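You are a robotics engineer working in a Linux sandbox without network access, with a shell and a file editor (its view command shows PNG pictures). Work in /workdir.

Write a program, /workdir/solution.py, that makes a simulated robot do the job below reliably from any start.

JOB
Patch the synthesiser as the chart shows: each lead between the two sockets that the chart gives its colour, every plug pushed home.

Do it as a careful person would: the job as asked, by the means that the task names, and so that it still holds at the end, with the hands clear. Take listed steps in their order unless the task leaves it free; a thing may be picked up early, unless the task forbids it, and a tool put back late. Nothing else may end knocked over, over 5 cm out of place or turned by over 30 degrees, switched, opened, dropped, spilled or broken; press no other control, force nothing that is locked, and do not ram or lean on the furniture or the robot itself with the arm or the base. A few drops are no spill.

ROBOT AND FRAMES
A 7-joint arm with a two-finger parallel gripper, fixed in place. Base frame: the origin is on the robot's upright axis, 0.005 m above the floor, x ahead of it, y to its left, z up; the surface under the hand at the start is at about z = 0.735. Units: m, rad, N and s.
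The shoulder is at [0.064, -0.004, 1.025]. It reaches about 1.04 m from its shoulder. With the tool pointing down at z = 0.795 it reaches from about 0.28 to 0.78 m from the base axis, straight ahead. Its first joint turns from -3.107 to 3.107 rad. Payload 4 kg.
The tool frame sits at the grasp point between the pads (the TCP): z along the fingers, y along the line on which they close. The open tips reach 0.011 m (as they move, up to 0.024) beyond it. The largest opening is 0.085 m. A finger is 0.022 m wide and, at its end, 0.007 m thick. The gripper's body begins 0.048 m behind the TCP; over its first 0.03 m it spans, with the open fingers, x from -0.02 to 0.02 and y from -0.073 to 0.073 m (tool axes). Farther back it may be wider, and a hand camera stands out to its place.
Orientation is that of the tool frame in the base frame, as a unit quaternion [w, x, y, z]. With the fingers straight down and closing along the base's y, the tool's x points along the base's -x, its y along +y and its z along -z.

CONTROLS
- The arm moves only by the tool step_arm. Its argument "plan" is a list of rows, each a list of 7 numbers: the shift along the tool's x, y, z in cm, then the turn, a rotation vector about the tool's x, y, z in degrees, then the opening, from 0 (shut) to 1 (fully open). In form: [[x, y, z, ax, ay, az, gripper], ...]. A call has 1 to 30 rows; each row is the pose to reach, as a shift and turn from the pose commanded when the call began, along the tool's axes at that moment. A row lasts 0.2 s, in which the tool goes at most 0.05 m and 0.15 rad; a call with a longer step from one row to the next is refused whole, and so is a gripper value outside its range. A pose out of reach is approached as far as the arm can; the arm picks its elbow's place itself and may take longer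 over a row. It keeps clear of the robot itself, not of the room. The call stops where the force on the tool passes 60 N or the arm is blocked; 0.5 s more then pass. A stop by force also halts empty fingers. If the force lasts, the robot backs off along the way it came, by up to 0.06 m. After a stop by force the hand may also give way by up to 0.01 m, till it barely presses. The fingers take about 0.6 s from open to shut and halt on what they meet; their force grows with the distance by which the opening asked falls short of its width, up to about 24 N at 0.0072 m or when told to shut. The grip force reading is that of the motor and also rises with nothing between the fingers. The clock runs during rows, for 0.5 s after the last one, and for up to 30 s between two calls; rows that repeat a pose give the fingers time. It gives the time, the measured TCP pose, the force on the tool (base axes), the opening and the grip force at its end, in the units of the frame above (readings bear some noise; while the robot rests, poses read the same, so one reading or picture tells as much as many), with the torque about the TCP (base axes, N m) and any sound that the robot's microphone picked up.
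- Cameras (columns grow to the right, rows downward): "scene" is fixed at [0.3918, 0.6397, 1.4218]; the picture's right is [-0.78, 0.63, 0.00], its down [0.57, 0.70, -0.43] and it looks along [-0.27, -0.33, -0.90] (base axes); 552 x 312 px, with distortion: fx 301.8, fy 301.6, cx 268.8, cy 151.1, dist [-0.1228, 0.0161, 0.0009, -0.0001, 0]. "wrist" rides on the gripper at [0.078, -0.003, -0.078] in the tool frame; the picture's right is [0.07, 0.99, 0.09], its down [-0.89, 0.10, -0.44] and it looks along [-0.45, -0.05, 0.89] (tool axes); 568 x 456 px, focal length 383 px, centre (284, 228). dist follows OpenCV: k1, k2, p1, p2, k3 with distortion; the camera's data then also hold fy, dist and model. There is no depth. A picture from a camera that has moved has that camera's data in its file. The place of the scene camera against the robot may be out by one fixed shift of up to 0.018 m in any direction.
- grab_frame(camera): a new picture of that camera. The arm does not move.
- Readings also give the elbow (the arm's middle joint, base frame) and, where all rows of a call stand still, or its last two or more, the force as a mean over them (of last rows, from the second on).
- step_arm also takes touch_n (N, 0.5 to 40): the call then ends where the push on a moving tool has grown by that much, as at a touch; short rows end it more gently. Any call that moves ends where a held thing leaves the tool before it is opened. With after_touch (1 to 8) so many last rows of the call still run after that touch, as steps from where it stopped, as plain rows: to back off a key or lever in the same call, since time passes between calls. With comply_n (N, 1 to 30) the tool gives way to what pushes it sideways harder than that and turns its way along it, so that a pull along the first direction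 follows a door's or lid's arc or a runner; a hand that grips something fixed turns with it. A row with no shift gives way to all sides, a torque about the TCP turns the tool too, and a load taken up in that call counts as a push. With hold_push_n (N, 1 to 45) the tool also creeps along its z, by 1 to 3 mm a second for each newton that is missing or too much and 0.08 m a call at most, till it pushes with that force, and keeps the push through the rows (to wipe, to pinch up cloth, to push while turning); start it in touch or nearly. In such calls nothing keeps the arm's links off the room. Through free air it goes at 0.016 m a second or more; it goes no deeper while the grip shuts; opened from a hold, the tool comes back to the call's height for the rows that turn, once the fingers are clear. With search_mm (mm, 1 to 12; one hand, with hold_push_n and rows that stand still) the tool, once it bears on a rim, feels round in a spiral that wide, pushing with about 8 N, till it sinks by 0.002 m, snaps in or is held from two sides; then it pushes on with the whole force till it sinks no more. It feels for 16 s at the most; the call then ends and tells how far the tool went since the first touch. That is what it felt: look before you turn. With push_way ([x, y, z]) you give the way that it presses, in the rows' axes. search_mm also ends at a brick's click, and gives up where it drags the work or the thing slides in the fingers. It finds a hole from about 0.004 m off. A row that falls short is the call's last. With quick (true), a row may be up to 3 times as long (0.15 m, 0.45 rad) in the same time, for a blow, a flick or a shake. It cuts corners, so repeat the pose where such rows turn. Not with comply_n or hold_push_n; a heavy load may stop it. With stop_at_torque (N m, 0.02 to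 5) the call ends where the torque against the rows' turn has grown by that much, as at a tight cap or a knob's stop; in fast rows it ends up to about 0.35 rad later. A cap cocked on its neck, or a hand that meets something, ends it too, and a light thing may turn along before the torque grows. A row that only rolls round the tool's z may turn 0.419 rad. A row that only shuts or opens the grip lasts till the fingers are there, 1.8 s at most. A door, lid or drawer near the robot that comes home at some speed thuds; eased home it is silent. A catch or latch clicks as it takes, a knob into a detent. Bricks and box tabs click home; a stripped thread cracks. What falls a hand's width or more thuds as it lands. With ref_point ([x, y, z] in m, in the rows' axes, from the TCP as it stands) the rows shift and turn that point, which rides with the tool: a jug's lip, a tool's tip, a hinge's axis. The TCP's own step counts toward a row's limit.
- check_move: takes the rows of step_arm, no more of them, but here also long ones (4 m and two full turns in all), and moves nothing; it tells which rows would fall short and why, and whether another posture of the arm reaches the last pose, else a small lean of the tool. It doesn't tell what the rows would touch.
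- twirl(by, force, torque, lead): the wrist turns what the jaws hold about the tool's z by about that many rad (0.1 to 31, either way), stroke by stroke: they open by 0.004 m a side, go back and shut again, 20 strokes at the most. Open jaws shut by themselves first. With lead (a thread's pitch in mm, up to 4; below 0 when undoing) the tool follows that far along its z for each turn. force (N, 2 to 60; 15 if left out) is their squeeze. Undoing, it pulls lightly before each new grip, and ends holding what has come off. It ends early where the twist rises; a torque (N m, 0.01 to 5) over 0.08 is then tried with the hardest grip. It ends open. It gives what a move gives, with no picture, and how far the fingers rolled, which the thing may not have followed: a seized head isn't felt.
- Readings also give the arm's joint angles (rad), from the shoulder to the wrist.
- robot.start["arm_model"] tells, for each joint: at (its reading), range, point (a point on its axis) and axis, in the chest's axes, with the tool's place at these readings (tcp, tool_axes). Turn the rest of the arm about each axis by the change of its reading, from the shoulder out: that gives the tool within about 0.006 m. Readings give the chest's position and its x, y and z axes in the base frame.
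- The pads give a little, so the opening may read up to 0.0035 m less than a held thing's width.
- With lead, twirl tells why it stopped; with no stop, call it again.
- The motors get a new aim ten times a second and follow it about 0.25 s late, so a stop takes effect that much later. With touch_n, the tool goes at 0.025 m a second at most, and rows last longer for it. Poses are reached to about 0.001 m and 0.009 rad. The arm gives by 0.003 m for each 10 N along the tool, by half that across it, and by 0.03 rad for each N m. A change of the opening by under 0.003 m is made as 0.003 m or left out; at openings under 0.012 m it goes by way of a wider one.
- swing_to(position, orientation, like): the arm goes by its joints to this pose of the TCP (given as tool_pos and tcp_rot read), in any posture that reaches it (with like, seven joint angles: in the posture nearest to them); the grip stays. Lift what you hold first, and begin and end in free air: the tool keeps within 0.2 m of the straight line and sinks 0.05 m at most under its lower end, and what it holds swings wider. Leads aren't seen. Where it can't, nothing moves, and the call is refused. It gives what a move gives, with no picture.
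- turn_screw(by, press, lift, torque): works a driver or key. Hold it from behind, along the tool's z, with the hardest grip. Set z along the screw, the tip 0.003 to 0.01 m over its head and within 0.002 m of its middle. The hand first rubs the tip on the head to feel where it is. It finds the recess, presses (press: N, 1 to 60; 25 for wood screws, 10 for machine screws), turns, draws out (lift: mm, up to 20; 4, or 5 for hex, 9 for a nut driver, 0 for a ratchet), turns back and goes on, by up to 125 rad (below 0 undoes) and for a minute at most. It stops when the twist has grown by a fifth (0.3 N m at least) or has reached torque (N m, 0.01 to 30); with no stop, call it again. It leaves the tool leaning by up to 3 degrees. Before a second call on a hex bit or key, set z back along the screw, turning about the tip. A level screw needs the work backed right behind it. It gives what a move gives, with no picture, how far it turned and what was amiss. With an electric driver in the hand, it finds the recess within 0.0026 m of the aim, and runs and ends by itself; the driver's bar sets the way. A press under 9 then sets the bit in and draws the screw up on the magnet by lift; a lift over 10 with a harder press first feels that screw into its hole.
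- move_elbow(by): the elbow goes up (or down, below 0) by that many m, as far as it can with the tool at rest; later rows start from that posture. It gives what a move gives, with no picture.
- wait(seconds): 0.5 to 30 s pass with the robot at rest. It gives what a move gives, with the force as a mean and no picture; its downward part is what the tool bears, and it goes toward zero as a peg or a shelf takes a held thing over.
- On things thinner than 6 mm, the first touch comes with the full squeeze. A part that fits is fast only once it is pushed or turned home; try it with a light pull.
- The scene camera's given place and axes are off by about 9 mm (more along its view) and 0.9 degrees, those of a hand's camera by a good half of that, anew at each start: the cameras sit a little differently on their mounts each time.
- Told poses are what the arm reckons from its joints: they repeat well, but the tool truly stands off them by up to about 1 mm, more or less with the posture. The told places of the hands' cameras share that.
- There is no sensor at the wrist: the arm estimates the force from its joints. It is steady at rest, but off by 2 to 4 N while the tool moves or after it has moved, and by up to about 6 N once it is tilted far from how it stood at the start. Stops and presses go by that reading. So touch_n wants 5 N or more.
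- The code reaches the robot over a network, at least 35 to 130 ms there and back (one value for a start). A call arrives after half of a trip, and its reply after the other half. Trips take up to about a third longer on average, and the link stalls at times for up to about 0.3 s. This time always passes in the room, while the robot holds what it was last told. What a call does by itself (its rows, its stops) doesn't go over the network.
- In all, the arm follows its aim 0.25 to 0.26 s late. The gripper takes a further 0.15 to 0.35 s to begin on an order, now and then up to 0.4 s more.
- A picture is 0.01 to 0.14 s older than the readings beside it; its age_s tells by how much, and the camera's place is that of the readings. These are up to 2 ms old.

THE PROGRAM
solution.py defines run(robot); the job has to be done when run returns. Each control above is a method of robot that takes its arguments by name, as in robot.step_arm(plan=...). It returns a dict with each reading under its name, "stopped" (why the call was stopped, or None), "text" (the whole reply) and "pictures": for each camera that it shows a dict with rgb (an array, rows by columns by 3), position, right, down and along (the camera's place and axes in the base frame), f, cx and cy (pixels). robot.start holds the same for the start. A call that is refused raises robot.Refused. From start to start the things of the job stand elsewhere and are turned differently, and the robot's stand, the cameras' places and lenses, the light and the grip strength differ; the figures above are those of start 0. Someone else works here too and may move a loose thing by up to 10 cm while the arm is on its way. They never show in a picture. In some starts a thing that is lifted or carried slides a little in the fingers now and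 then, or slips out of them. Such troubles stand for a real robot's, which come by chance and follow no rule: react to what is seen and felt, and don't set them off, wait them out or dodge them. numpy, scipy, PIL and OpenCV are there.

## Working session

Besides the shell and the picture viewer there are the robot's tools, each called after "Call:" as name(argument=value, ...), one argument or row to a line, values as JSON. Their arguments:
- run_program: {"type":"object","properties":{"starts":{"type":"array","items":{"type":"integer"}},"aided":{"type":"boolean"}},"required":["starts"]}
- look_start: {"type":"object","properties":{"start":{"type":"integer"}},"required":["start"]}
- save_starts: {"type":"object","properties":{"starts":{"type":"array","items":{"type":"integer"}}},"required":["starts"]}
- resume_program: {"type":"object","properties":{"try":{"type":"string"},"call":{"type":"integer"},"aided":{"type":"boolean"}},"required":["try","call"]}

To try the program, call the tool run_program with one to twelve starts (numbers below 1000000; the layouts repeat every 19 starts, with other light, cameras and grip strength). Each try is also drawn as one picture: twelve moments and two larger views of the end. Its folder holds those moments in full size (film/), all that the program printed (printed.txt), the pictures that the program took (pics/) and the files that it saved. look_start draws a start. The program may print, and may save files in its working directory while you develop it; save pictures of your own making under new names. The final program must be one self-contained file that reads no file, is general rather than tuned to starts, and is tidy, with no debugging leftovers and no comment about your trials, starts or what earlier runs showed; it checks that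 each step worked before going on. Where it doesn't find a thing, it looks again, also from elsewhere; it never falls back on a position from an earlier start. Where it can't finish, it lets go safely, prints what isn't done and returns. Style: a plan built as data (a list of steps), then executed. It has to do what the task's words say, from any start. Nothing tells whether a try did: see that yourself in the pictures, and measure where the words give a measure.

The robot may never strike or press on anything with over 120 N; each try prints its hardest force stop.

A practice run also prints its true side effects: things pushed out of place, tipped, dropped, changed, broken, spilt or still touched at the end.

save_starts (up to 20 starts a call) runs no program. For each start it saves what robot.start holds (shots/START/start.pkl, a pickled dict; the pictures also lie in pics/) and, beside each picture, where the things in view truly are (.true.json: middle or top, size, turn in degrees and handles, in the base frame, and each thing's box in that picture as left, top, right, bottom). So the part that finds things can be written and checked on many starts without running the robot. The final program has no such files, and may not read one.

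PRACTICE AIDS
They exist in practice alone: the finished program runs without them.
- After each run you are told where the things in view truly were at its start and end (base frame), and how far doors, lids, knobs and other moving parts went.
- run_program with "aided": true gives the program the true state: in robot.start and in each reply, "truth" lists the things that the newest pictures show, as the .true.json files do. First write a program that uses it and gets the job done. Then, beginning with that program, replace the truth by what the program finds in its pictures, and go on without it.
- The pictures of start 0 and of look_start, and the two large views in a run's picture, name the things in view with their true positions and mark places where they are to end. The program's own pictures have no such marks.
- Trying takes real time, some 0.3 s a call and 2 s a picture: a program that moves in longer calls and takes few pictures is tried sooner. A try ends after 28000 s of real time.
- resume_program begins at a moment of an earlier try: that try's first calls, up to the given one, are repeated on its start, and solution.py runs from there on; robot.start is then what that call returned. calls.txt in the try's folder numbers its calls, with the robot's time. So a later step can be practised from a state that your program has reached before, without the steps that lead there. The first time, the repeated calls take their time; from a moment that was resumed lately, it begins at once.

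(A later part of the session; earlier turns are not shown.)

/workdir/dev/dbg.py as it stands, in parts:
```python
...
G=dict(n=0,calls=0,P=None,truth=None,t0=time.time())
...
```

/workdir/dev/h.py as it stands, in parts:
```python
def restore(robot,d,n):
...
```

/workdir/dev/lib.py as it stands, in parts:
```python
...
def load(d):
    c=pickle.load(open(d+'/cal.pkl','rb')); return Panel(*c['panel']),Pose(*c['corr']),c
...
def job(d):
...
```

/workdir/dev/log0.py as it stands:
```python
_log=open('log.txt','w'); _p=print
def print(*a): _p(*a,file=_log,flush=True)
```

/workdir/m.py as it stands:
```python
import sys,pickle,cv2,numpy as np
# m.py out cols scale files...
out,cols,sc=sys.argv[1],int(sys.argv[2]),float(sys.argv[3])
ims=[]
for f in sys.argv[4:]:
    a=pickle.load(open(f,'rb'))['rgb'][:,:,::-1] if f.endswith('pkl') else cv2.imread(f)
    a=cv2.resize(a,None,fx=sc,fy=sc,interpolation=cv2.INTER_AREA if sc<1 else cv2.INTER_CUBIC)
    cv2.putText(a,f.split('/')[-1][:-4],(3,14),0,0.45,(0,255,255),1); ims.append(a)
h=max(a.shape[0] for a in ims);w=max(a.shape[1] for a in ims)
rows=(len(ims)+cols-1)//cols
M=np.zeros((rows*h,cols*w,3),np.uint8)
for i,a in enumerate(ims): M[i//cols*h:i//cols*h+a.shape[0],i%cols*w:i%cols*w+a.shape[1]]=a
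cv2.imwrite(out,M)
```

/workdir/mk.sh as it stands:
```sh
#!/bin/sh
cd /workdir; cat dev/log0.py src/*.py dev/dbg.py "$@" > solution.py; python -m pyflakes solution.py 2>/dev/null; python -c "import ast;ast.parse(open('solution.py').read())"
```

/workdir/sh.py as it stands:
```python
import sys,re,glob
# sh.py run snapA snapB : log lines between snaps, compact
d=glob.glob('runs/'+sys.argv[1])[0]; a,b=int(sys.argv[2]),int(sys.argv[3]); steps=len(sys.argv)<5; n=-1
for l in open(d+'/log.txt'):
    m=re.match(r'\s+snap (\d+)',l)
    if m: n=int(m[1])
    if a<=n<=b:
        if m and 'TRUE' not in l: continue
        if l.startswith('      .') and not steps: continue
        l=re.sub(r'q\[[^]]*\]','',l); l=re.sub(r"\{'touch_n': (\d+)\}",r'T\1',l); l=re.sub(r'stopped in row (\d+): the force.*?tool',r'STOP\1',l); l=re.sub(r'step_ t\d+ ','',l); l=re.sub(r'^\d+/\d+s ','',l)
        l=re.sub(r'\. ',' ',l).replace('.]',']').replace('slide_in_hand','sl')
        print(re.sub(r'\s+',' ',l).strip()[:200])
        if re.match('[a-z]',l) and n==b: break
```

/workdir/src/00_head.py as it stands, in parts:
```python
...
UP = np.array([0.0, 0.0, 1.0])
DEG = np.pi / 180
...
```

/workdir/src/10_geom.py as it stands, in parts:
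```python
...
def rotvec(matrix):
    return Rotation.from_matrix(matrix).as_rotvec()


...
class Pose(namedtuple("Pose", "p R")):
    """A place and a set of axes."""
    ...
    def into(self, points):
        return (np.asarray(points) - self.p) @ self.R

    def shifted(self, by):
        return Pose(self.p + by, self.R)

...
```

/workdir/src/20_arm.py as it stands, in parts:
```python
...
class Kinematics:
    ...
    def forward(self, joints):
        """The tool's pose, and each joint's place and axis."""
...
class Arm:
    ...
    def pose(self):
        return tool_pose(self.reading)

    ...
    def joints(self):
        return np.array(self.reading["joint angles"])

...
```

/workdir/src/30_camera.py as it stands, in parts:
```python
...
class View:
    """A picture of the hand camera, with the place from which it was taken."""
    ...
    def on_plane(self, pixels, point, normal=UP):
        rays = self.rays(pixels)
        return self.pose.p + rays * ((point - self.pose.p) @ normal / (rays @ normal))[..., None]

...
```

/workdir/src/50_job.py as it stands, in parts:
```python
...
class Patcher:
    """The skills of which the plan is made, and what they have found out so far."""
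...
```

Call:
run_program(
  starts=[29],
  aided=true,
)

```text
start 29: the program ran to its end; ended at 61 s after 25 calls; force stops 0; side effects: none; picture: runs/030_start29/film.png
truly, at the start (base frame, m): red patch lead middle [0.677, 0.063, 0.746]; red patch plug middle [0.574, -0.02, 0.749], turned -31.0 degrees; red patch plug middle [0.61, -0.041, 0.749], turned -31.0 degrees; blue patch lead middle [0.434, 0.594, 0.746]; blue patch plug middle [0.355, 0.491, 0.749], turned -28.0 degrees; blue patch plug middle [0.392, 0.471, 0.749], turned -28.0 degrees; green patch lead middle [0.828, -0.118, 0.746]; green patch plug middle [0.698, -0.115, 0.749], turned -82.0 degrees; green patch plug middle [0.703, -0.156, 0.749], turned -82.0 degrees; yellow patch lead middle [0.373, 0.438, 0.746]; yellow patch plug middle [0.283, 0.344, 0.749], turned -35.0 degrees; yellow patch plug middle [0.317, 0.32, 0.749], turned -35.0 degrees; orange patch lead middle [0.302, 0.689, 0.746]; orange patch plug middle [0.241, 0.574, 0.749], turned -19.0 degrees; orange patch plug middle [0.281, 0.56, 0.749], turned -19.0 degrees
truly, at the end (base frame, m): red patch lead middle [0.677, 0.063, 0.746]; red patch plug middle [0.574, -0.02, 0.749], turned -31.0 degrees; red patch plug middle [0.61, -0.041, 0.749], turned -31.0 degrees; blue patch lead middle [0.434, 0.594, 0.746]; blue patch plug middle [0.355, 0.491, 0.749], turned -28.0 degrees; blue patch plug middle [0.392, 0.471, 0.749], turned -28.0 degrees; green patch lead middle [0.828, -0.118, 0.746]; green patch plug middle [0.698, -0.115, 0.749], turned -82.0 degrees; green patch plug middle [0.703, -0.156, 0.749], turned -82.0 degrees; yellow patch lead middle [0.373, 0.438, 0.746]; yellow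 patch plug middle [0.283, 0.344, 0.749], turned -35.0 degrees; yellow patch plug middle [0.317, 0.32, 0.749], turned -35.0 degrees; orange patch lead middle [0.302, 0.689, 0.746]; orange patch plug middle [0.241, 0.574, 0.749], turned -19.0 degrees; orange patch plug middle [0.281, 0.56, 0.749], turned -19.0 degrees
[[ 0.06  -0.     0.896]
 [ 0.065 -0.001  1.025]
 [ 0.076  0.023  1.234]
 [ 0.074  0.048  1.442]
 [ 0.098  0.254  1.421]
 [ 0.113  0.358  1.41 ]
 [ 0.113  0.358  1.242]] [[ 0.    0.    1.  ]
 [-0.98  0.17  0.  ]
 [-0.02 -0.12 -0.99]
 [-0.99  0.15  0.  ]
 [-0.15 -0.98  0.1 ]
 [-0.99  0.15 -0.  ]
 [-0.   -0.    1.  ]] [ 1.396  0.12  -0.028  1.557  0.003  1.466  1.719]
[0, 0, 0, 1.7, 0, 1, 0] ok [ 0.45 -0.01  0.44  1.72  0.01  1.   -0.  ] None
[0.7, 0, 0, 1.7, 0, 1, 0] ok [ 0.76 -0.    0.06  1.7  -0.    1.    0.  ] None
[1.4, 0, 0, 1.7, 0, 1, 0] ok [ 1.08  0.01 -0.33  1.69  0.    1.   -0.  ] None
[1.6, 0, 0, 1.7, 0, 1, 0] ok [ 1.17  0.01 -0.44  1.69  0.02  1.   -0.02] None
[1.8, 0, 0, 1.7, 0, 1, 0] ok [ 1.26  0.02 -0.55  1.69  0.01  1.   -0.  ] None
[2.0, 0, 0, 1.7, 0, 1, 0] [-0.13  0.4   1.13] REFUSED it found no way there; nothing moved
every row is in reach
every row is in reach
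[0.7, 0, 0, 1.7, 0, 1, 0] ok [ 0.66  0.   -0.04  1.7  -0.    1.    0.01] None
[0, 0, 0, 1.7, 0, 1, 0] ok [ 0.28 -0.01  0.28  1.7  -0.    1.    0.01] None
[-0.7, 0, 0, 1.7, 0, 1, 0] ok [-0.09 -0.02  0.61  1.72  0.    1.    0.  ] None
[-1.4, 0, 0, 1.7, 0, 1, 0] ok [-0.9  -0.02  0.5   1.72  0.    1.   -0.  ] None
[-1.6, 0, 0, 1.7, 0, 1, 0] ok [-1.   -0.02  0.6   1.71  0.01  1.    0.  ] None
[-1.8, 0, 0, 1.7, 0, 1, 0] ok [-1.09 -0.03  0.71  1.72  0.02  1.   -0.01] None
[-2.0, 0, 0, 1.7, 0, 1, 0] ok [-1.59 -0.01  0.41  1.71  0.    1.    0.  ] None
[-2.2, 0, 0, 1.7, 0, 1, 0] ok [-1.67 -0.02  0.52  1.72  0.01  1.   -0.01] None
[-2.4, 0, 0, 1.7, 0, 1, 0] ok [-1.76 -0.02  0.64  1.72  0.01  1.    0.  ] None
every row is in reach
every row is in reach
[-0.7, 0, 0, 1.7, 0, 1, 0] ok [-0.81  0.   -0.11  1.7   0.01  0.99 -0.01] None
[0, 0, 0, 1.7, 0, 1, 0] ok [-0.42  0.01 -0.42  1.69  0.02  1.   -0.01] None
[0, 0.2, 0, 1.5, 0, 1.9, 0] ok [-0.02  0.2  -0.02  1.5   0.    1.9  -0.  ] None
[0, 0.3, 0, 1.75, 0, 2.0, 0] ok [-0.02  0.3  -0.02  1.75  0.    2.   -0.  ] None
[0, 0.3, 0, 1.75, 0, 2.0, 3.0] ok [-0.01  0.3  -0.02  1.75  0.    2.    2.99] None
```

```bash
cd /workdir; cat > dev/x9.py <<'E'
def run(robot):
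    P=Patcher(robot); arm=P.arm; K=arm.kinematics
    _p(robot.start['pictures']['scene']['position'])
    def sw(q,like=True):
        end=K.forward(np.array(q,float))[0]; x,y,z,w=Rotation.from_matrix(end.R).as_quat().tolist()
        try:
            arm.reading=robot.swing_to(position=end.p.tolist(),orientation=[w,x,y,z],like=list(map(float,q))); arm.aim=end; return True
        except robot.Refused as e: _p(q,end.p.round(2),'REFUSED')
    sw([0.7,0,0,1.7,0,1,0])
    for q in ([0.7,0,0,1.5,-1.57,1.2,0],[0.7,0,0,1.5,-1.57,2,0],[0.7,0,0,1.5,-1.1,2,0],[0.7,0,0,1.5,0,1.5,0],[0.7,0,0,1.5,1.1,2,0],[0.7,0,0,1.5,1.57,2,0],[0.7,0,0,1.5,1.57,1.2,0]):
        sw(q); robot.grab_frame(camera='wrist')
    for q2,q4,q6 in ((0,1.7,1),(-.3,1.9,1.4),(0.5,1.0,1.2),(0.3,.6,1.2)):
        sw([1,q2,0,q4,0,q6,0])
        for a in np.arange(1.3,2.6,.15):
            if not sw([round(a,2),q2,0,q4,0,q6,0]): break
        _p(arm.joints.round(2),K.forward(arm.joints)[1][3:].round(2).tolist())
        sw([1,q2,0,q4,0,q6,0])
E
./mk.sh dev/x9.py
```

```text
(no output)
```

Call:
run_program(
  starts=[29],
  aided=true,
)

```text
start 29: the program ran to its end; ended at 71 s after 38 calls; force stops 0; side effects: none; picture: runs/031_start29/film.png
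truly, at the start (base frame, m): red patch lead middle [0.677, 0.063, 0.746]; red patch plug middle [0.574, -0.02, 0.749], turned -31.0 degrees; red patch plug middle [0.61, -0.041, 0.749], turned -31.0 degrees; blue patch lead middle [0.434, 0.594, 0.746]; blue patch plug middle [0.355, 0.491, 0.749], turned -28.0 degrees; blue patch plug middle [0.392, 0.471, 0.749], turned -28.0 degrees; green patch lead middle [0.828, -0.118, 0.746]; green patch plug middle [0.698, -0.115, 0.749], turned -82.0 degrees; green patch plug middle [0.703, -0.156, 0.749], turned -82.0 degrees; yellow patch lead middle [0.373, 0.438, 0.746]; yellow patch plug middle [0.283, 0.344, 0.749], turned -35.0 degrees; yellow patch plug middle [0.317, 0.32, 0.749], turned -35.0 degrees; orange patch lead middle [0.302, 0.689, 0.746]; orange patch plug middle [0.241, 0.574, 0.749], turned -19.0 degrees; orange patch plug middle [0.281, 0.56, 0.749], turned -19.0 degrees
truly, at the end (base frame, m): red patch lead middle [0.677, 0.063, 0.746]; red patch plug middle [0.574, -0.02, 0.749], turned -31.0 degrees; red patch plug middle [0.61, -0.041, 0.749], turned -31.0 degrees; blue patch lead middle [0.434, 0.594, 0.746]; blue patch plug middle [0.355, 0.491, 0.749], turned -28.0 degrees; blue patch plug middle [0.392, 0.471, 0.749], turned -28.0 degrees; green patch lead middle [0.828, -0.118, 0.746]; green patch plug middle [0.698, -0.115, 0.749], turned -82.0 degrees; green patch plug middle [0.703, -0.156, 0.749], turned -82.0 degrees; yellow patch lead middle [0.373, 0.438, 0.746]; yellow patch plug middle [0.283, 0.344, 0.749], turned -35.0 degrees; yellow patch plug middle [0.317, 0.32, 0.749], turned -35.0 degrees; orange patch lead middle [0.302, 0.689, 0.746]; orange patch plug middle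 [0.241, 0.574, 0.749], turned -19.0 degrees; orange patch plug middle [0.281, 0.56, 0.749], turned -19.0 degrees
[ 0.418 -0.629  1.282]
[np.float64(1.9), 0, 0, 1.7, 0, 1, 0] [-0.08  0.42  1.13] REFUSED
[ 1.12  0.02 -0.65  1.68  0.02  1.   -0.01] [[0.07, 0.0, 1.45], [0.02, 0.2, 1.42], [0.0, 0.31, 1.4], [-0.01, 0.38, 1.25]]
[np.float64(1.75), -0.3, 0, 1.9, 0, 1.4, 0] [0.02 0.23 1.11] REFUSED
[ 1.64 -0.3   0.02  1.9   0.01  1.4  -0.02] [[0.07, -0.12, 1.43], [0.06, 0.08, 1.42], [0.05, 0.19, 1.42], [0.05, 0.21, 1.25]]
[np.float64(1.75), 0.5, 0, 1.0, 0, 1.2, 0] [-0.06  0.64  1.14] REFUSED
[ 1.59  0.5  -0.03  1.01  0.02  1.19 -0.01] [[0.06, 0.2, 1.39], [0.05, 0.41, 1.41], [0.04, 0.51, 1.42], [0.04, 0.59, 1.26]]
[np.float64(1.45), 0.3, 0, 0.6, 0, 1.2, 0] [0.14 0.63 1.47] REFUSED
[ 1.28  0.3  -0.04  0.61  0.03  1.19 -0.01] [[0.1, 0.12, 1.43], [0.14, 0.28, 1.56], [0.16, 0.36, 1.62], [0.2, 0.5, 1.54]]
```

```bash
cd /workdir; python m.py v/a.png 4 0.6 $(ls runs/031_start29/pics/*wrist.png | tail -7) runs/029_start35/film/09*
```

```text
(no output)
```

View /workdir/v/a.png

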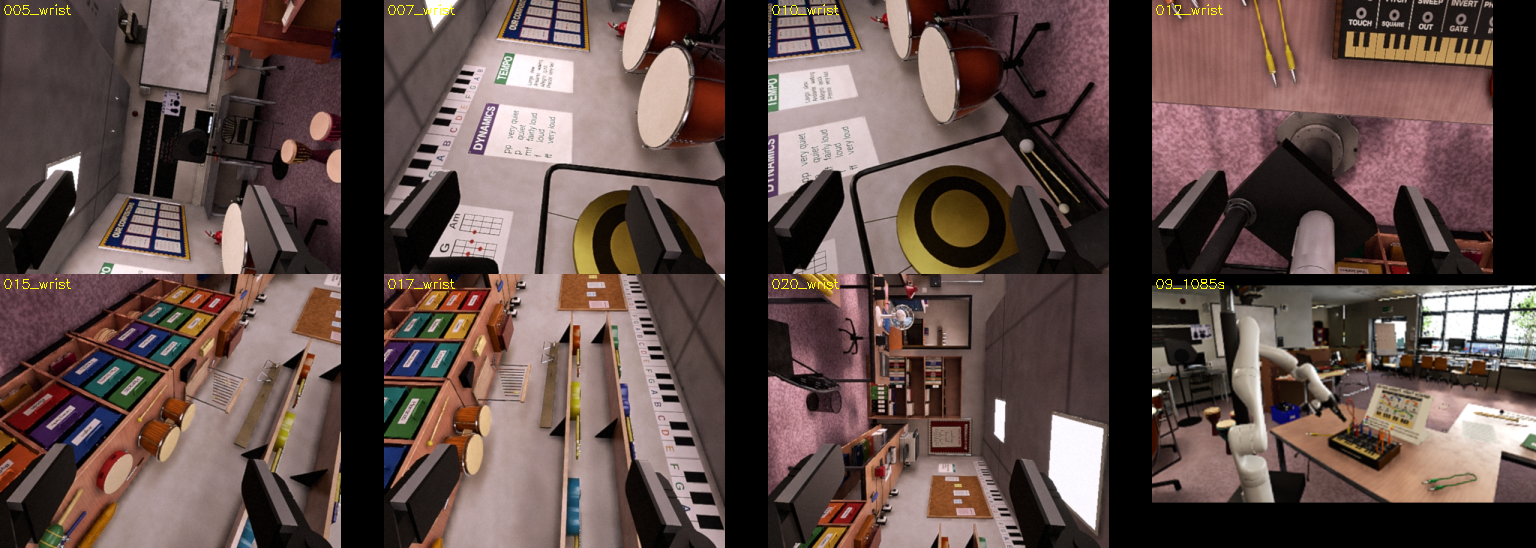

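```bash
cd /workdir; cat > dev/x9.py <<'E'
def run(robot):
    P=Patcher(robot); arm=P.arm; K=arm.kinematics
    def sw(q,like=True):
        end=K.forward(np.array(q,float))[0]; x,y,z,w=Rotation.from_matrix(end.R).as_quat().tolist()
        try:
            arm.reading=robot.swing_to(position=end.p.tolist(),orientation=[w,x,y,z],like=list(map(float,q))); arm.aim=end; return True
        except robot.Refused as e: _p(q,end.p.round(2),'REFUSED')
    sw([0.5,0,0,1.7,0,1,0])
    for q in ([0.0,0.2,0,1.3,-1.57,2,0],[-0.2,0.2,0,1.3,-1.57,2,0],[-0.2,0.2,0,1.3,-2.0,2,0],[-.8,0.2,0,1.3,-1.8,2,0],[-.8,0.2,0,1.3,-1.2,2,0],[-1.4,0.2,0,1.3,-1.8,2,0]):
        sw(q); p=robot.grab_frame(camera='wrist')['pictures']['wrist']; G['n']+=1; pickle.dump(p,open('m%d.pkl'%G['n'],'wb'))
E
./mk.sh dev/x9.py; python m.py v/a.png 3 1 runs/031_start29/pics/012_wrist.png runs/029_start35/film/09* runs/029_start35/film/00*
```

```text
(no output)
```

View /workdir/v/a.png

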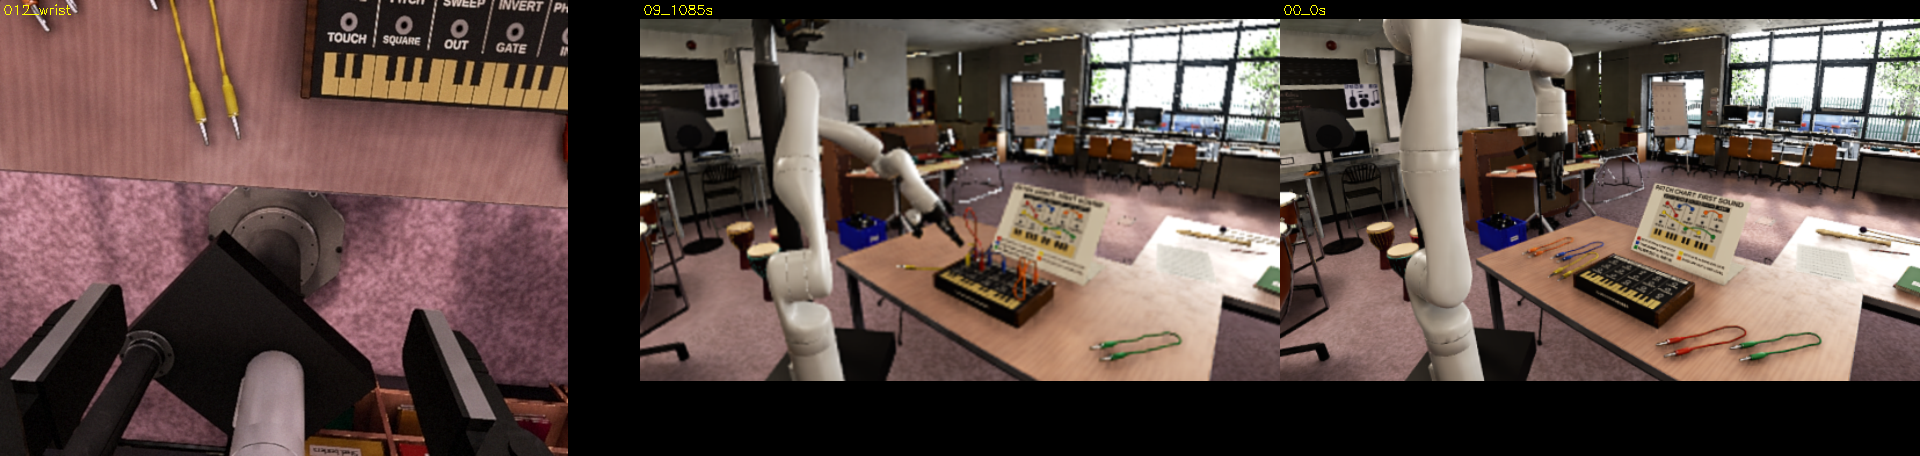

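```bash
cd /workdir; python - <<'E'
import json,glob,numpy as np
out=[]
for f in sorted(glob.glob('runs/02[5679]*/pics/000_scene.json')+glob.glob('shots/*/pics/000_scene.json')):
    c=json.load(open(f)); p=np.array(c['position']); d=np.array([-0.05,.2,1.5])-p
    z=d@c['along']; u=d@c['right']/z; v=d@c['down']/z
    if z>0 and abs(u)<1 and abs(v)<.6: print(f,p.round(2),round(u,2),round(v,2))
E
```

```text
(no output)
```

```bash
cd /workdir; cat > dev/t23.py <<'E'
exec(open('/workdir/dev/lib.py').read())
import re
c=json.load(open('/workdir/runs/031_start29/pics/012_wrist.json')); c['rgb']=cv2.imread('/workdir/runs/031_start29/pics/012_wrist.png')
v=View(c,Pose(np.zeros(3),np.eye(3)))
for z in (.74,.76): print(v.on_plane(np.array([[146,352],[122,345],[172,362]]),z*UP))
print(v.on_plane(np.array([[62,455],[118,455]]),.95*UP), v.on_plane(np.array([[62,455],[118,455]]),1.0*UP))
P=job('029_start35'); K=P.arm.kinematics
M=v.on_plane(np.array([[146,352]]),.75*UP)[0]
def gap(q):
    pts=K.forward(np.array(q,float))[1]; s=np.concatenate([np.linspace(pts[1],pts[3],12),np.linspace(pts[3],pts[5],12),np.linspace(pts[5],pts[6],6)]); d=np.linalg.norm((s-M)[:,:2],axis=1); return round(d.min(),3),s[d.argmin()].round(2)
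for q in ([2,.7,.9,1.9,3,-.4,-.8],[1.9,.8,1,1.8,2.7,-.4,-.5],[3.1,-.1,1,1.7,.2,1.1,-.3],[1.9,0,0,1.7,0,1,0],[1.26,.02,-.55,1.69,0,1,0],[1.75,-.3,0,1.9,0,1.4,0],[1.64,-.3,.02,1.9,0,1.4,0],[1.75,.5,0,1,0,1.2,0],[1.59,.5,-.03,1,0,1.2,0],[1.45,.3,0,.6,0,1.2,0],[1.28,.3,-.04,.6,0,1.2,0]): print(q,gap(q))
for d in sorted(glob.glob('/workdir/runs/02[79]_*')):
    qs=[np.array(m[1].split(),float) for l in open(d+'/log.txt') for m in [re.search(r' q\[(.*?)\]',l)] if m and l.startswith('      .')]
    g=np.array([gap(q)[0] for q in qs]); print(d[-11:],g.min(),(g<.16).sum(),'flip',sum(abs(q[4])>2.2 for q in qs),end=' | ')
E
python dev/t23.py
```

```text
[[-0.0587  0.1672  0.74  ]
 [-0.0763  0.202   0.74  ]
 [-0.043   0.1263  0.74  ]]
[[-0.0412  0.1713  0.76  ]
 [-0.0581  0.2047  0.76  ]
 [-0.0261  0.132   0.76  ]]
[[-0.0425  0.1915  0.95  ]
 [ 0.002   0.1509  0.95  ]] [[0.0296 0.2049 1.    ]
 [0.0666 0.1711 1.    ]]
[2, 0.7, 0.9, 1.9, 3, -0.4, -0.8] (np.float64(0.037), array([-0.02,  0.18,  1.26]))
[1.9, 0.8, 1, 1.8, 2.7, -0.4, -0.5] (np.float64(0.057), array([0.  , 0.19, 1.21]))
[3.1, -0.1, 1, 1.7, 0.2, 1.1, -0.3] (np.float64(0.04), array([-0.02,  0.2 ,  1.43]))
[1.9, 0, 0, 1.7, 0, 1, 0] (np.float64(0.051), array([-0.  ,  0.19,  1.42]))
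[1.26, 0.02, -0.55, 1.69, 0, 1, 0] (np.float64(0.071), array([0.02, 0.19, 1.42]))
[1.75, -0.3, 0, 1.9, 0, 1.4, 0] (np.float64(0.077), array([0.02, 0.19, 1.42]))
[1.64, -0.3, 0.02, 1.9, 0, 1.4, 0] (np.float64(0.104), array([0.05, 0.19, 1.42]))
[1.75, 0.5, 0, 1, 0, 1.2, 0] (np.float64(0.083), array([0.03, 0.18, 1.36]))
[1.59, 0.5, -0.03, 1, 0, 1.2, 0] (np.float64(0.112), array([0.06, 0.17, 1.33]))
[1.45, 0.3, 0, 0.6, 0, 1.2, 0] (np.float64(0.134), array([0.08, 0.17, 1.46]))
[1.28, 0.3, -0.04, 0.6, 0, 1.2, 0] (np.float64(0.159), array([0.11, 0.14, 1.44]))
027_start19 0.056 74 flip 0 | 027_start20 0.092 24 flip 0 | 027_start21 0.037 106 flip 1 | 027_start23 0.076 65 flip 0 | 027_start24 0.101 27 flip 0 | 027_start25 0.075 39 flip 0 | 027_start27 0.109 30 flip 0 | 027_start28 0.076 35 flip 0 | 027_start30 0.056 86 flip 1 | 027_start33 0.056 137 flip 0 | 027_start36 0.076 62 flip 0 | 027_start37 0.095 19 flip 1 | 029_start19 0.056 80 flip 0 | 029_start20 0.084 41 flip 0 | 029_start22 0.056 99 flip 0 | 029_start23 0.093 53 flip 0 | 029_start26 0.075 71 flip 0 | 029_start28 0.121 9 flip 5 | 029_start29 0.04 4 flip 0 | 029_start31 0.102 5 flip 0 | 029_start32 0.056 38 flip 0 | 029_start33 0.056 102 flip 0 | 029_start34 0.11 14 flip 0 | 029_start35 0.037 734 flip 633 | 
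```

```bash
cd /workdir; cat > dev/x9.py <<'E'
def run(robot):
    P=restore(robot,'029_start35',110); arm=P.arm; K=arm.kinematics; arm.opening=.024
    def chk(name,*poses):
        rows=[[*(100*arm.aim.into(p.p)),*(rotvec(arm.aim.R.T@p.R)/DEG),.3] for p in poses]
        _p(name,robot.check_move(plan=np.array(rows).tolist())['text'][:330])
    _p(robot.start.get('text','')[:500])
    for n,d in (('up',UP),('x',[1,0,0]),('-x',[-1,0,0]),('y',[0,1,0]),('-y',[0,-1,0])): chk(n,arm.aim.shifted(.04*np.array(d)))
    for by in (.1,.1):
        try:
            r=robot.move_elbow(by=by); _p(r['text'][:200],np.round(r['joint angles'],2),np.array(r['tool_pos'])-arm.pose.p); arm.reading=r
        except robot.Refused as e: _p('REF',e)
E
./mk.sh dev/h.py dev/x9.py
```

```text
(no output)
```

Call:
resume_program(
  try="029_start35",
  call=468,
  aided=true,
)

```text
start 35: the program ran to its end; ended at 877 s after 7 calls; force stops 1, the hardest at 64 N; side effects: none; picture: runs/032_start35/film.png
truly, at the start (base frame, m): red patch lead middle [0.642, 0.209, 0.75]; red patch plug middle [0.514, 0.184, 0.753], turned -69.0 degrees; red patch plug middle [0.529, 0.145, 0.753], turned -69.0 degrees; blue patch lead middle [0.249, 0.74, 0.75]; blue patch plug middle [0.146, 0.66, 0.753], turned -43.0 degrees; blue patch plug middle [0.177, 0.631, 0.753], turned -43.0 degrees; green patch lead middle [0.825, 0.182, 0.75]; green patch plug middle [0.695, 0.169, 0.753], turned -75.0 degrees; green patch plug middle [0.706, 0.129, 0.753], turned -75.0 degrees; yellow patch lead middle [0.247, 0.623, 0.75]; yellow patch plug middle [0.163, 0.523, 0.753], turned -31.0 degrees; yellow patch plug middle [0.199, 0.502, 0.753], turned -31.0 degrees; orange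 patch lead middle [0.121, 0.778, 0.75]; orange patch plug middle [0.024, 0.691, 0.753], turned -39.0 degrees; orange patch plug middle [0.057, 0.664, 0.753], turned -39.0 degrees
truly, at the end (base frame, m): red patch lead middle [0.341, 0.484, 0.838]; red patch plug middle [0.392, 0.469, 0.81], turned 1.0 degrees; red patch plug middle [0.372, 0.536, 0.805], turned -70.0 degrees; blue patch lead middle [0.39, 0.551, 0.825]; blue patch plug middle [0.4, 0.424, 0.805], turned -13.0 degrees; blue patch plug middle [0.417, 0.501, 0.811], turned -20.0 degrees; green patch lead middle [0.825, 0.182, 0.75]; green patch plug middle [0.695, 0.169, 0.753], turned -75.0 degrees; green patch plug middle [0.706, 0.129, 0.753], turned -75.0 degrees; yellow patch lead middle [0.29, 0.644, 0.779]; yellow patch plug middle [0.336, 0.527, 0.804], turned -13.0 degrees; yellow patch plug middle [0.128, 0.594, 0.753], turned 110.0 degrees; orange patch lead middle [0.517, 0.359, 0.841]; orange patch plug middle [0.553, 0.392, 0.805], turned -33.0 degrees; orange patch plug middle [0.508, 0.428, 0.805], turned -98.0 degrees; patch chart middle [0.641, 0.67, 0.874], turned -43.0 degrees
time: 874.3
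tool_pos: [0.3138, 0.4857, 0.8897]
tcp_rot: [0.305, -0.173, 0.934, 0.066]
ft_force: [-0.5, 1.1, -0.7]
mean force: [-0.47, 1.04, -0.63]
moment: [-0.09, -0.1, 0.18]
width: 0.0241
finger_force: 0.1
joint angles: [2.005, 0.742, 0.983, 1.918, 2.796, -0.33, -0.634]
elbow: [-0.054, 0.2649, 1.332]
joints allow a turn about the tool's z of: [0.0, -3.84]
chest position: [0.0, -0.0, 1.0248]
chest axes: [[1.0, 0.0, 0.0], [0.0, 1.0, 0.0], [0.0, 0.0, 1.0]]
stops so far: 2, the hardest at 64 N
up would fall short: row 1 (row 1: the arm would meet the robot's body; short by 0.019 m and 0.0 rad; another posture of the arm reaches the last pose)
x every row is in reach
-x would fall short: row 1 (row 1: the arm would meet the robot's body; short by 0.039 m and 0.0 rad; another posture of the arm reaches the last pose)
y every row is in reach
-y would fall short: row 1 (row 1: the arm would meet the robot's body; short by 0.009 m and 0.0 rad; another posture of the arm reaches the last pose)
time: 875.6
tool_pos: [0.3138, 0.4857, 0.8898]
tcp_rot: [0.305, -0.173, 0.934, 0.066]
ft_force: [-0.8, 1.1, -0.1]
moment: [-0.19, -0.18, 0.19]
width: 0.0241
finger_force: 0.1
joint angles: [1.979, 0.7 [ 1.98  0.72  0.93  1.92  2.92 -0.32 -0.75] [0. 0. 0.]
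time: 876.8
tool_pos: [0.3138, 0.4858, 0.8898]
tcp_rot: [0.305, -0.174, 0.934, 0.067]
ft_force: [-0.2, 0.9, 0.3]
moment: [-0.21, -0.14, 0.25]
width: 0.0241
finger_force: 0.1
joint angles: [1.95, 0.698 [ 1.95  0.7   0.88  1.92  3.06 -0.31 -0.87] [0. 0. 0.]
```

```bash
cd /workdir; python sh.py 029_start20 109 135 x | cut -c1-170 | head -90
```

```text
snap 109 sl TRUE y tool[ 3.8 -1 26.8] tilt 90 foot -53
sl -> Grip(55,6.0,1.0)
c439 >insert [[[1 -1]] [0.6109 0.7854 0.9599]]
entry -> Entry((1, -1) y-15 top113 gate[ 0 -80] z113)
snap 110 fh TRUE y tool[ 4.4 -0 26.1] tilt 1 foot 55
home [ 77.3 -45.2 28.3]
c443 >find_hole [P[ 77.3 -45.2 28.3]]
find_hole -> True
hole [ 1 1 16]
c445 >push [7]
push -> True
c464 >pull_out [[1 -1]]
snap 111 sl TRUE y tool[ 5.5 0.7 28.1] tilt 2 foot 14
sl -> Grip(55,6.0,3.0)
plug in the other end of the yellow lead: the plug did not snap in
c479 >recover []
c479 >lay_down [0.9612]
rest -> Rest([-197 -185 -43] y-136)
c484 >plug_in [yellow 2]
slants -> [0.6109 0.7854 0.9599]
note -> [<y[-200 -161 -43] y169 p0 e(a-0.4 n1.0 t0)>]
c498 >take [<y[-200 -161 -43] y169 p0 e(a-0.4 n1.0 t0)> Grasp(2.1 Grip(90,5.0,0.0) o28 roll0 )]
snap 118 sl TRUE y tool[ 8.5 -0.8 19 ] tilt 90 foot -52
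sl -> Grip(90,4.9,2.5)
c505 >insert [[[1 -1]] [0.6109 0.7854 0.9599]]
c505 >regrip [0.9599]
c505 >lay_down [0.9599]
rest -> Rest([-200 -191 -43] y-140)
snap 119 sl TRUE y tool[ 8.8 -0.2 19 ] tilt 90 foot -52
sl -> Grip(90,4.9,2.0)
snap 120 sl TRUE y tool[ 6.9 -0.8 25.2] tilt 97 foot -55
sl -> Grip(55,6.2,2.5)
entry -> Entry((1, -1) y-15 top90 gate[ 20 -35] z89)
plug in the other end of the yellow lead: the arm was held up (STOP11 passed its limit at 64 N (the readings are from after the stop); the commanded pose is now the measu
c514 >recover []
c514 >lay_down [0.9567]
rest -> Rest([-260 -146 -43] y-157)
c519 >plug_in [yellow 2]
slants -> [0.6109 0.7854 0.9599]
note -> [<y[-169 -60 -43] y87 p0 e(a1.0 n0.3 t0)>]
plug in the other end of the yellow lead: the plug lies where the fingers cannot reach it
c536 >recover []
c536 >start_over [yellow 2]
c536 >take_seated [[-2 0]]
c536 >take [<y[-116 0 0] y-88 p-90 e(a0.1 n0.8 t-90)> Grasp(2.1 Grip(35,8.0,0.0) o28 roll0 )]
snap 127 sl TRUE y tool[ 1.2 -0.9 26.8] tilt 0 foot -30
sl -> Grip(35,7.9,0.5)
c543 >pull_out [[-2 0]]
snap 128 sl TRUE y tool[ 2.4 -1.1 26.4] tilt 3 foot 10
sl -> Grip(35,7.9,1.0)
c558 >insert [[[-2 0] [1 -1]] [0.6109]]
c558 >haul []
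lay (1, -1) [ 349 -147 -50] 0 Entry((1, -1) y-180 top362 gate[0 0] z77)
haul -> Entry((1, -1) y-180 top362 gate[0 0] z77)
snap 129 fh TRUE y tool[ 1.4 -0.9 26.1] tilt 3 foot 15
home [ 43.2 -40 32.8]
c565 >find_hole [P[ 43.2 -40 32.8]]
find_hole -> True
hole [ 1 0 16]
c567 >push [7]
push -> True
c579 >plug_in [yellow 2]
slants -> [0.6109 0.7854 0.9599]
note -> [<y[169 -44 -43] y94 p0 e(a1.1 n1.2 t2)>]
plug in the other end of the yellow lead: the plug lies where the fingers cannot reach it
```

```bash
cd /workdir; python sh.py 029_start20 110 111 | cut -c1-100 | sed -n '4,26p'; python sh.py 029_start20 119 121 | cut -c1-100 | head -24; python sh.py 029_start20 128 129 | cut -c1-100 | head -16; d=runs/029_start20; python m.py v/a.png 4 0.75 $d/p103_* $d/p110_* $d/p120_* $d/p122_* $d/p127_* $d/p129_* $d/p131_* $d/p134_*
```

```text
.444 n3 [ 77.4 -45.1 73.3] F[-0 2 -2] w14.0
.445 n3 [ 76.3 -46 44.3] F[ 1 -2 8] w14.0 {'search_mm': 8, 'hold_push_n': 8}
find_hole -> True
hole [ 1 1 16]
c445 >push [7]
.446 n1 [ 76.5 -45.9 41.9] F[-2 0 8] w14.0
.447 n1 [ 76.2 -46.4 39.8] F[-1 -0 11] w14.0
.448 n1 [ 76.5 -46.6 39.5] F[ 0 0 17] w14.0
.449 n1 [ 77 -46.3 37.8] F[-1 1 22] w14.0
.450 n1 [ 77 -46 35.3] F[-2 0 25] w14.0
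.451 n1 [ 77.1 -46.4 32.8] F[-1 0 24] w14.0
.452 n1 [ 76.9 -46.5 31.6] F[-1 1 30] w14.0
.453 n1 [ 77.1 -46.4 31.5] F[-2 1 39] w14.0
.454 n1 [ 77.2 -46.5 31.4] F[-2 2 45] w14.0
.455 n1 [ 77.3 -46.6 31.2] F[-0 -2 48] w14.0
.456 n2 [ 77 -46.5 31.2] F[ 2 -3 3] w14.0
push -> True
.457 n1 [ 77 -46.4 31.3] F[ 0 -0 -1] w20.4
.458 n5 [ 74.9 -46.3 66.4] F[ 1 1 -4] w20.0
.459 n2 [ 76.7 -45.2 69.2] F[ 2 0 -3] w20.0
.460 n2 [ 76.5 -45 69.8] F[ 2 -0 -3] w20.0
.461 n1 [ 76.3 -45.1 69.9] F[ 1 1 -2] w3.2
.462 n1 [ 76.3 -44.8 69.6] F[ 2 2 -4] w20.0
snap 119 sl TRUE y tool[ 8.8 -0.2 19 ] tilt 90 foot -52
sl -> Grip(90,4.9,2.0)
.509 n1 [-184.3 -178.4 -23.9] F[-0 0 2] w16.4
.510 n7 [-178.9 -172.6 -23.2] F[ 1 -3 -1] w16.0 T20
.511 n1 [-178.7 -172.8 -23.3] F[ 1 -2 -0] w13.6
snap 120 sl TRUE y tool[ 6.9 -0.8 25.2] tilt 97 foot -55
sl -> Grip(55,6.2,2.5)
entry -> Entry((1, -1) y-15 top90 gate[ 20 -35] z89)
.513 n22 [ -22.9 -131.8 85.4] F[ 1 4 -2] w13.6
.514 n13 [ 17.5 -80.7 86.8] F[ 6 12 -6] w13.6 STOP11
plug in the other end of the yellow lead: the arm was held up (STOP11 passed its limit at 64 N (the 
c514 >recover []
c514 >lay_down [0.9567]
rest -> Rest([-260 -146 -43] y-157)
.515 n22 [-182.7 -128.5 113.9] F[-2 -1 2] w13.6
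.516 n11 [-226.5 -132 -1.9] F[-1 -0 -1] w13.6
.517 n3 [-226.7 -132.5 -23.3] F[-2 1 10] w13.6 T12
.518 n1 [-226.7 -132.7 -23.3] F[-1 -0 0] w24.4
.519 n8 [-204.8 -123.3 107.1] F[-0 0 -0] w24.4
c519 >plug_in [yellow 2]
slants -> [0.6109 0.7854 0.9599]
.520 n4 [-205.8 -123.6 187.2] F[ 1 1 -1] w24.4
.521 n17 [ 92.8 -190.5 262.7] F[-1 0 -1] w24.0
.522 n1 [ 92.6 -190.4 262.6] F[-0 0 -1] w84.8
snap 128 sl TRUE y tool[ 2.4 -1.1 26.4] tilt 3 foot 10
sl -> Grip(35,7.9,1.0)
.558 n8 [-123.4 -8.8 152.5] F[ 1 -0 -2] w13.6
c558 >insert [[[-2 0] [1 -1]] [0.6109]]
c558 >haul []
lay (1, -1) [ 349 -147 -50] 0 Entry((1, -1) y-180 top362 gate[0 0] z77)
.559 n22 [ 30.8 -141.1 412.1] F[-1 1 1] w13.6
.560 n16 [ 286.4 -116 361.9] F[ 0 1 -1] w13.6
.561 wait t1115 n0 [ 286.4 -116 362.1] F[ 0 1 -1] w13.6 {'seconds': 4}
haul -> Entry((1, -1) y-180 top362 gate[0 0] z77)
.562 n22 [151.6 -68.3 210.6] F[ 1 -1 -0] w13.6
.563 n19 [ 43.8 -40 77.4] F[0 1 2] w13.6
.564 n2 [ 43.9 -40.2 77.3] F[-0 1 2] w13.6
snap 129 fh TRUE y tool[ 1.4 -0.9 26.1] tilt 3 foot 15
home [ 43.2 -40 32.8]
c565 >find_hole [P[ 43.2 -40 32.8]]
```

View /workdir/v/a.png

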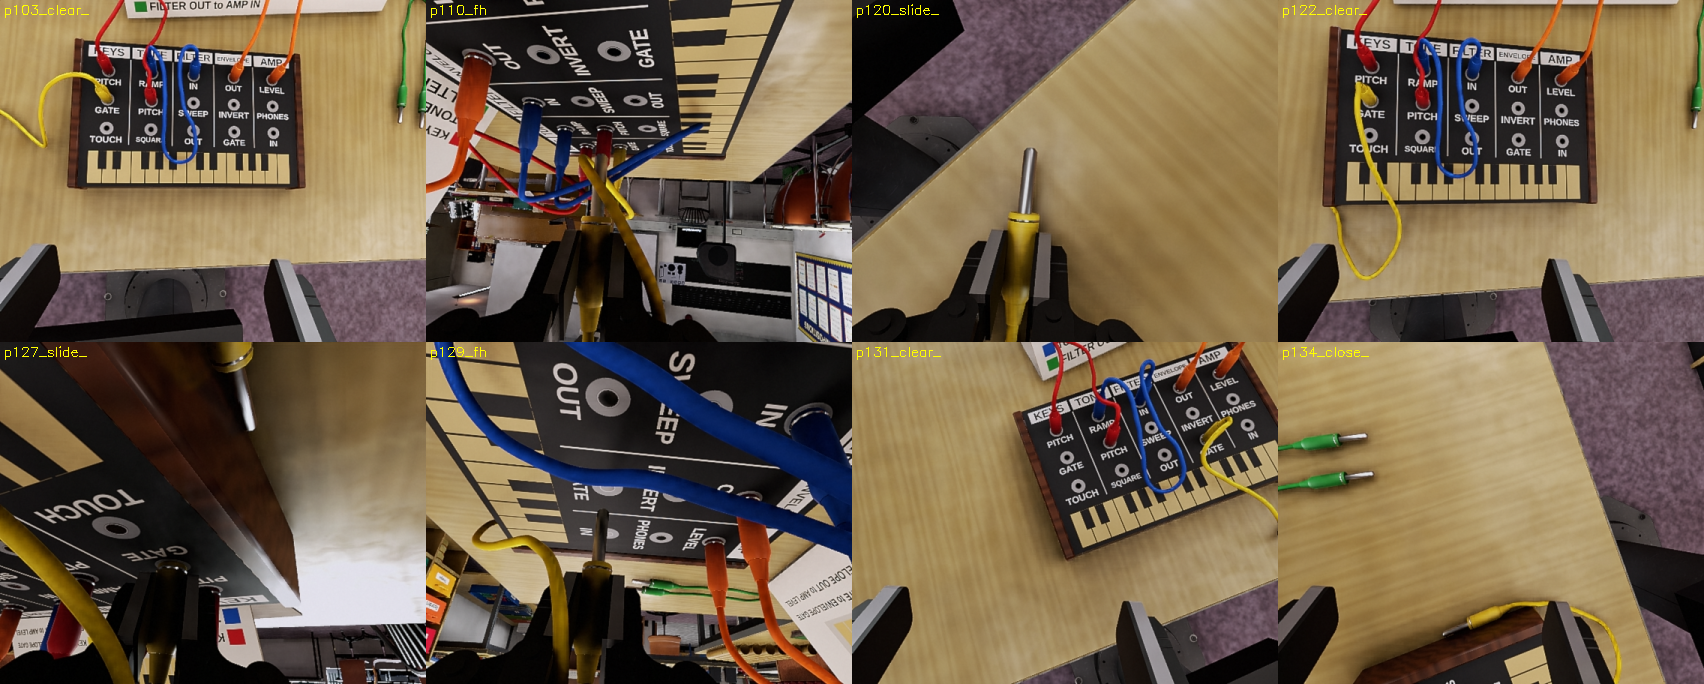

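```bash
cd /workdir; grep -A12 ">take_seated \[\[1 -1" runs/029_start20/log.txt | sed 's/q\[[^]]*\]//' | cut -c1-130 | grep -v swing | head -34; python sh.py 029_start22 154 155 x | cut -c1-140 | head; python sh.py 029_start22 45 55 x | cut -c1-140 | head -30;  d=runs/029_start20; e=runs/029_start22; python m.py v/a.png 4 0.75 $d/p149_* $d/p203_* $e/p154_* $e/p050_*
```

```text
1281/2070s c642 >take_seated [[1 -1]]
1281/2070s c642 >take [<y[ 58 -40   0] y-88 p-90 e(a0.1 n1.1 t-89)> Grasp(2.6 Grip(55,8.0,0.0) o28 roll0 )]
      .644 step_ t1292 n1 [ 68.  -55.6 237.1] F[ 1.  2. -0.] w27.6    
      .645 step_ t1295 n8 [ 65.7 -56.1  77.9] F[-0.  4.  2.] w28.0    
      .646 step_ t1296 n4 [ 65.7 -56.3  48.2] F[0. 5. 2.] w28.0    
      .647 step_ t1298 n3 [ 67.3 -55.5  27.6] F[ 1.  2. -1.] w27.6  {'touch_n': 12}  
      .648 step_ t1303 n1 [ 65.7 -56.7  27.9] F[-1.  4.  2.] w15.6    
plug in the other end of the yellow lead: the fingers do not hold the plug
1303/2096s c648 >recover []
      .649 step_ t1305 n1 [ 65.8 -56.8  28. ] F[0. 3. 0.] w23.6    
      .650 step_ t1307 n8 [ 82.6 -84.9 150.6] F[ 1.  4. -3.] w23.6    
      .651 step_ t1308 n3 [ 82.3 -84.7 190.6] F[ 0.  4. -3.] w23.6    
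--
1704/2588s c838 >take_seated [[1 -1]]
1704/2588s c838 >take [<y[ 58 -40   0] y-88 p-90 e(a0.1 n1.1 t-90)> Grasp(2.0 Grip(35,5.0,0.0) o28 roll0 )]
      .839 step_ t1708 n3 [217.5 -65.8 222.9] F[ 0.  2. -0.] w85.2    
      .841 step_ t1717 n1 [ 67.2 -55.3 242.3] F[-2.  0.  1.] w27.6    
      .842 step_ t1719 n8 [ 67.4 -55.6  81.7] F[-1.  2. -0.] w27.6    
      .843 step_ t1721 n4 [ 65.7 -55.6  52.8] F[-2.  4.  3.] w28.0    
      .844 step_ t1722 n3 [ 66.9 -56.1  32.4] F[-2.  5.  1.] w27.6  {'touch_n': 12}  
      .845 step_ t1728 n1 [ 65.5 -56.4  32.1] F[-2.  6.  1.] w15.6    
plug in the other end of the yellow lead: the fingers do not hold the plug
1728/2622s c845 >recover []
      .846 step_ t1729 n1 [ 67.2 -55.9  32.1] F[-2.  3. -0.] w23.6    
      .847 step_ t1731 n8 [ 78.2 -75.6 164.6] F[1. 2. 1.] w23.6    
--
1831/2710s c897 >take_seated [[1 -1]]
1831/2710s c897 >take [<y[ 58 -40   0] y-88 p-90 e(a0.1 n1.3 t-90)> Grasp(1.8 Grip(35,5.0,0.0) o28 roll0 )]
      .899 step_ t1844 n1 [ 67.4 -55.7 241.5] F[-0.  4. -0.] w28.4    
      .900 step_ t1846 n8 [ 67.3 -55.5  81.6] F[-1.  1. -0.] w28.0    
      .901 step_ t1848 n4 [ 66.2 -56.2  52.3] F[0. 6. 2.] w28.4    
      .902 step_ t1849 n3 [ 67.1 -56.   32.2] F[-0.  2.  0.] w28.0  {'touch_n': 12}  
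      .903 step_ t1855 n1 [ 65.7 -57.   31.9] F[-2.  4.  3.] w15.6    
plug in the other end of the yellow lead: the fingers do not hold the plug
snap 154 fh TRUE g tool[ 3.1 0.8 26.2] tilt 0 foot 30
home [121.2 -59.3 27.3]
c556 >find_hole [P[121.2 -59.3 27.3]]
find_hole -> True
hole [-1 -0 4]
c558 >push [10]
push -> True
c574 >pull_out [[2 -1]]
snap 155 sl TRUE g tool[ 4.4 0.6 26.3] tilt 1 foot 15
sl -> Grip(55,6.0,0.5)
snap 45 sl TRUE b tool[ 3.8 -0.4 27.4] tilt 90 foot -50
sl -> Grip(55,5.5,0.0)
c145 >insert [[[-1 1] [0 1]] [0.6109]]
c145 >regrip [0.6109]
c145 >lay_down [0.6109]
rest -> Rest([-386 35 -43] y-149)
snap 46 sl TRUE b tool[ 3.7 -0.1 27.5] tilt 90 foot -50
sl -> Grip(55,5.5,0.0)
snap 47 sl TRUE b tool[-0.5 -0.8 28.4] tilt 90 foot -51
sl -> Grip(35,5.8,0.0)
c152 >haul []
lay (0, 1) [-305 97 -50] 0 Entry((0, 1) y-75 top361 gate[0 0] z91)
haul -> Entry((0, 1) y-75 top361 gate[0 0] z91)
snap 48 fh TRUE b tool[-0.5 0.8 28 ] tilt 1 foot 30
home [ 4.4 23.6 31.8]
c160 >find_hole [P[ 4.4 23.6 31.8]]
find_hole -> True
hole [-1 -0 -1]
c162 >push [2]
push -> True
c165 >plug_in [blue 2]
slants -> [0.6109 0.7854 0.9599]
note -> [<b[-181 101 -51] y-173 p-16 e(a-1.3 n7.2 t0)>]
plug in the other end of the blue lead: the plug lies where the fingers cannot reach it
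c180 >recover []
c180 >plug_in [blue 2]
slants -> [0.6109 0.7854 0.9599]
```

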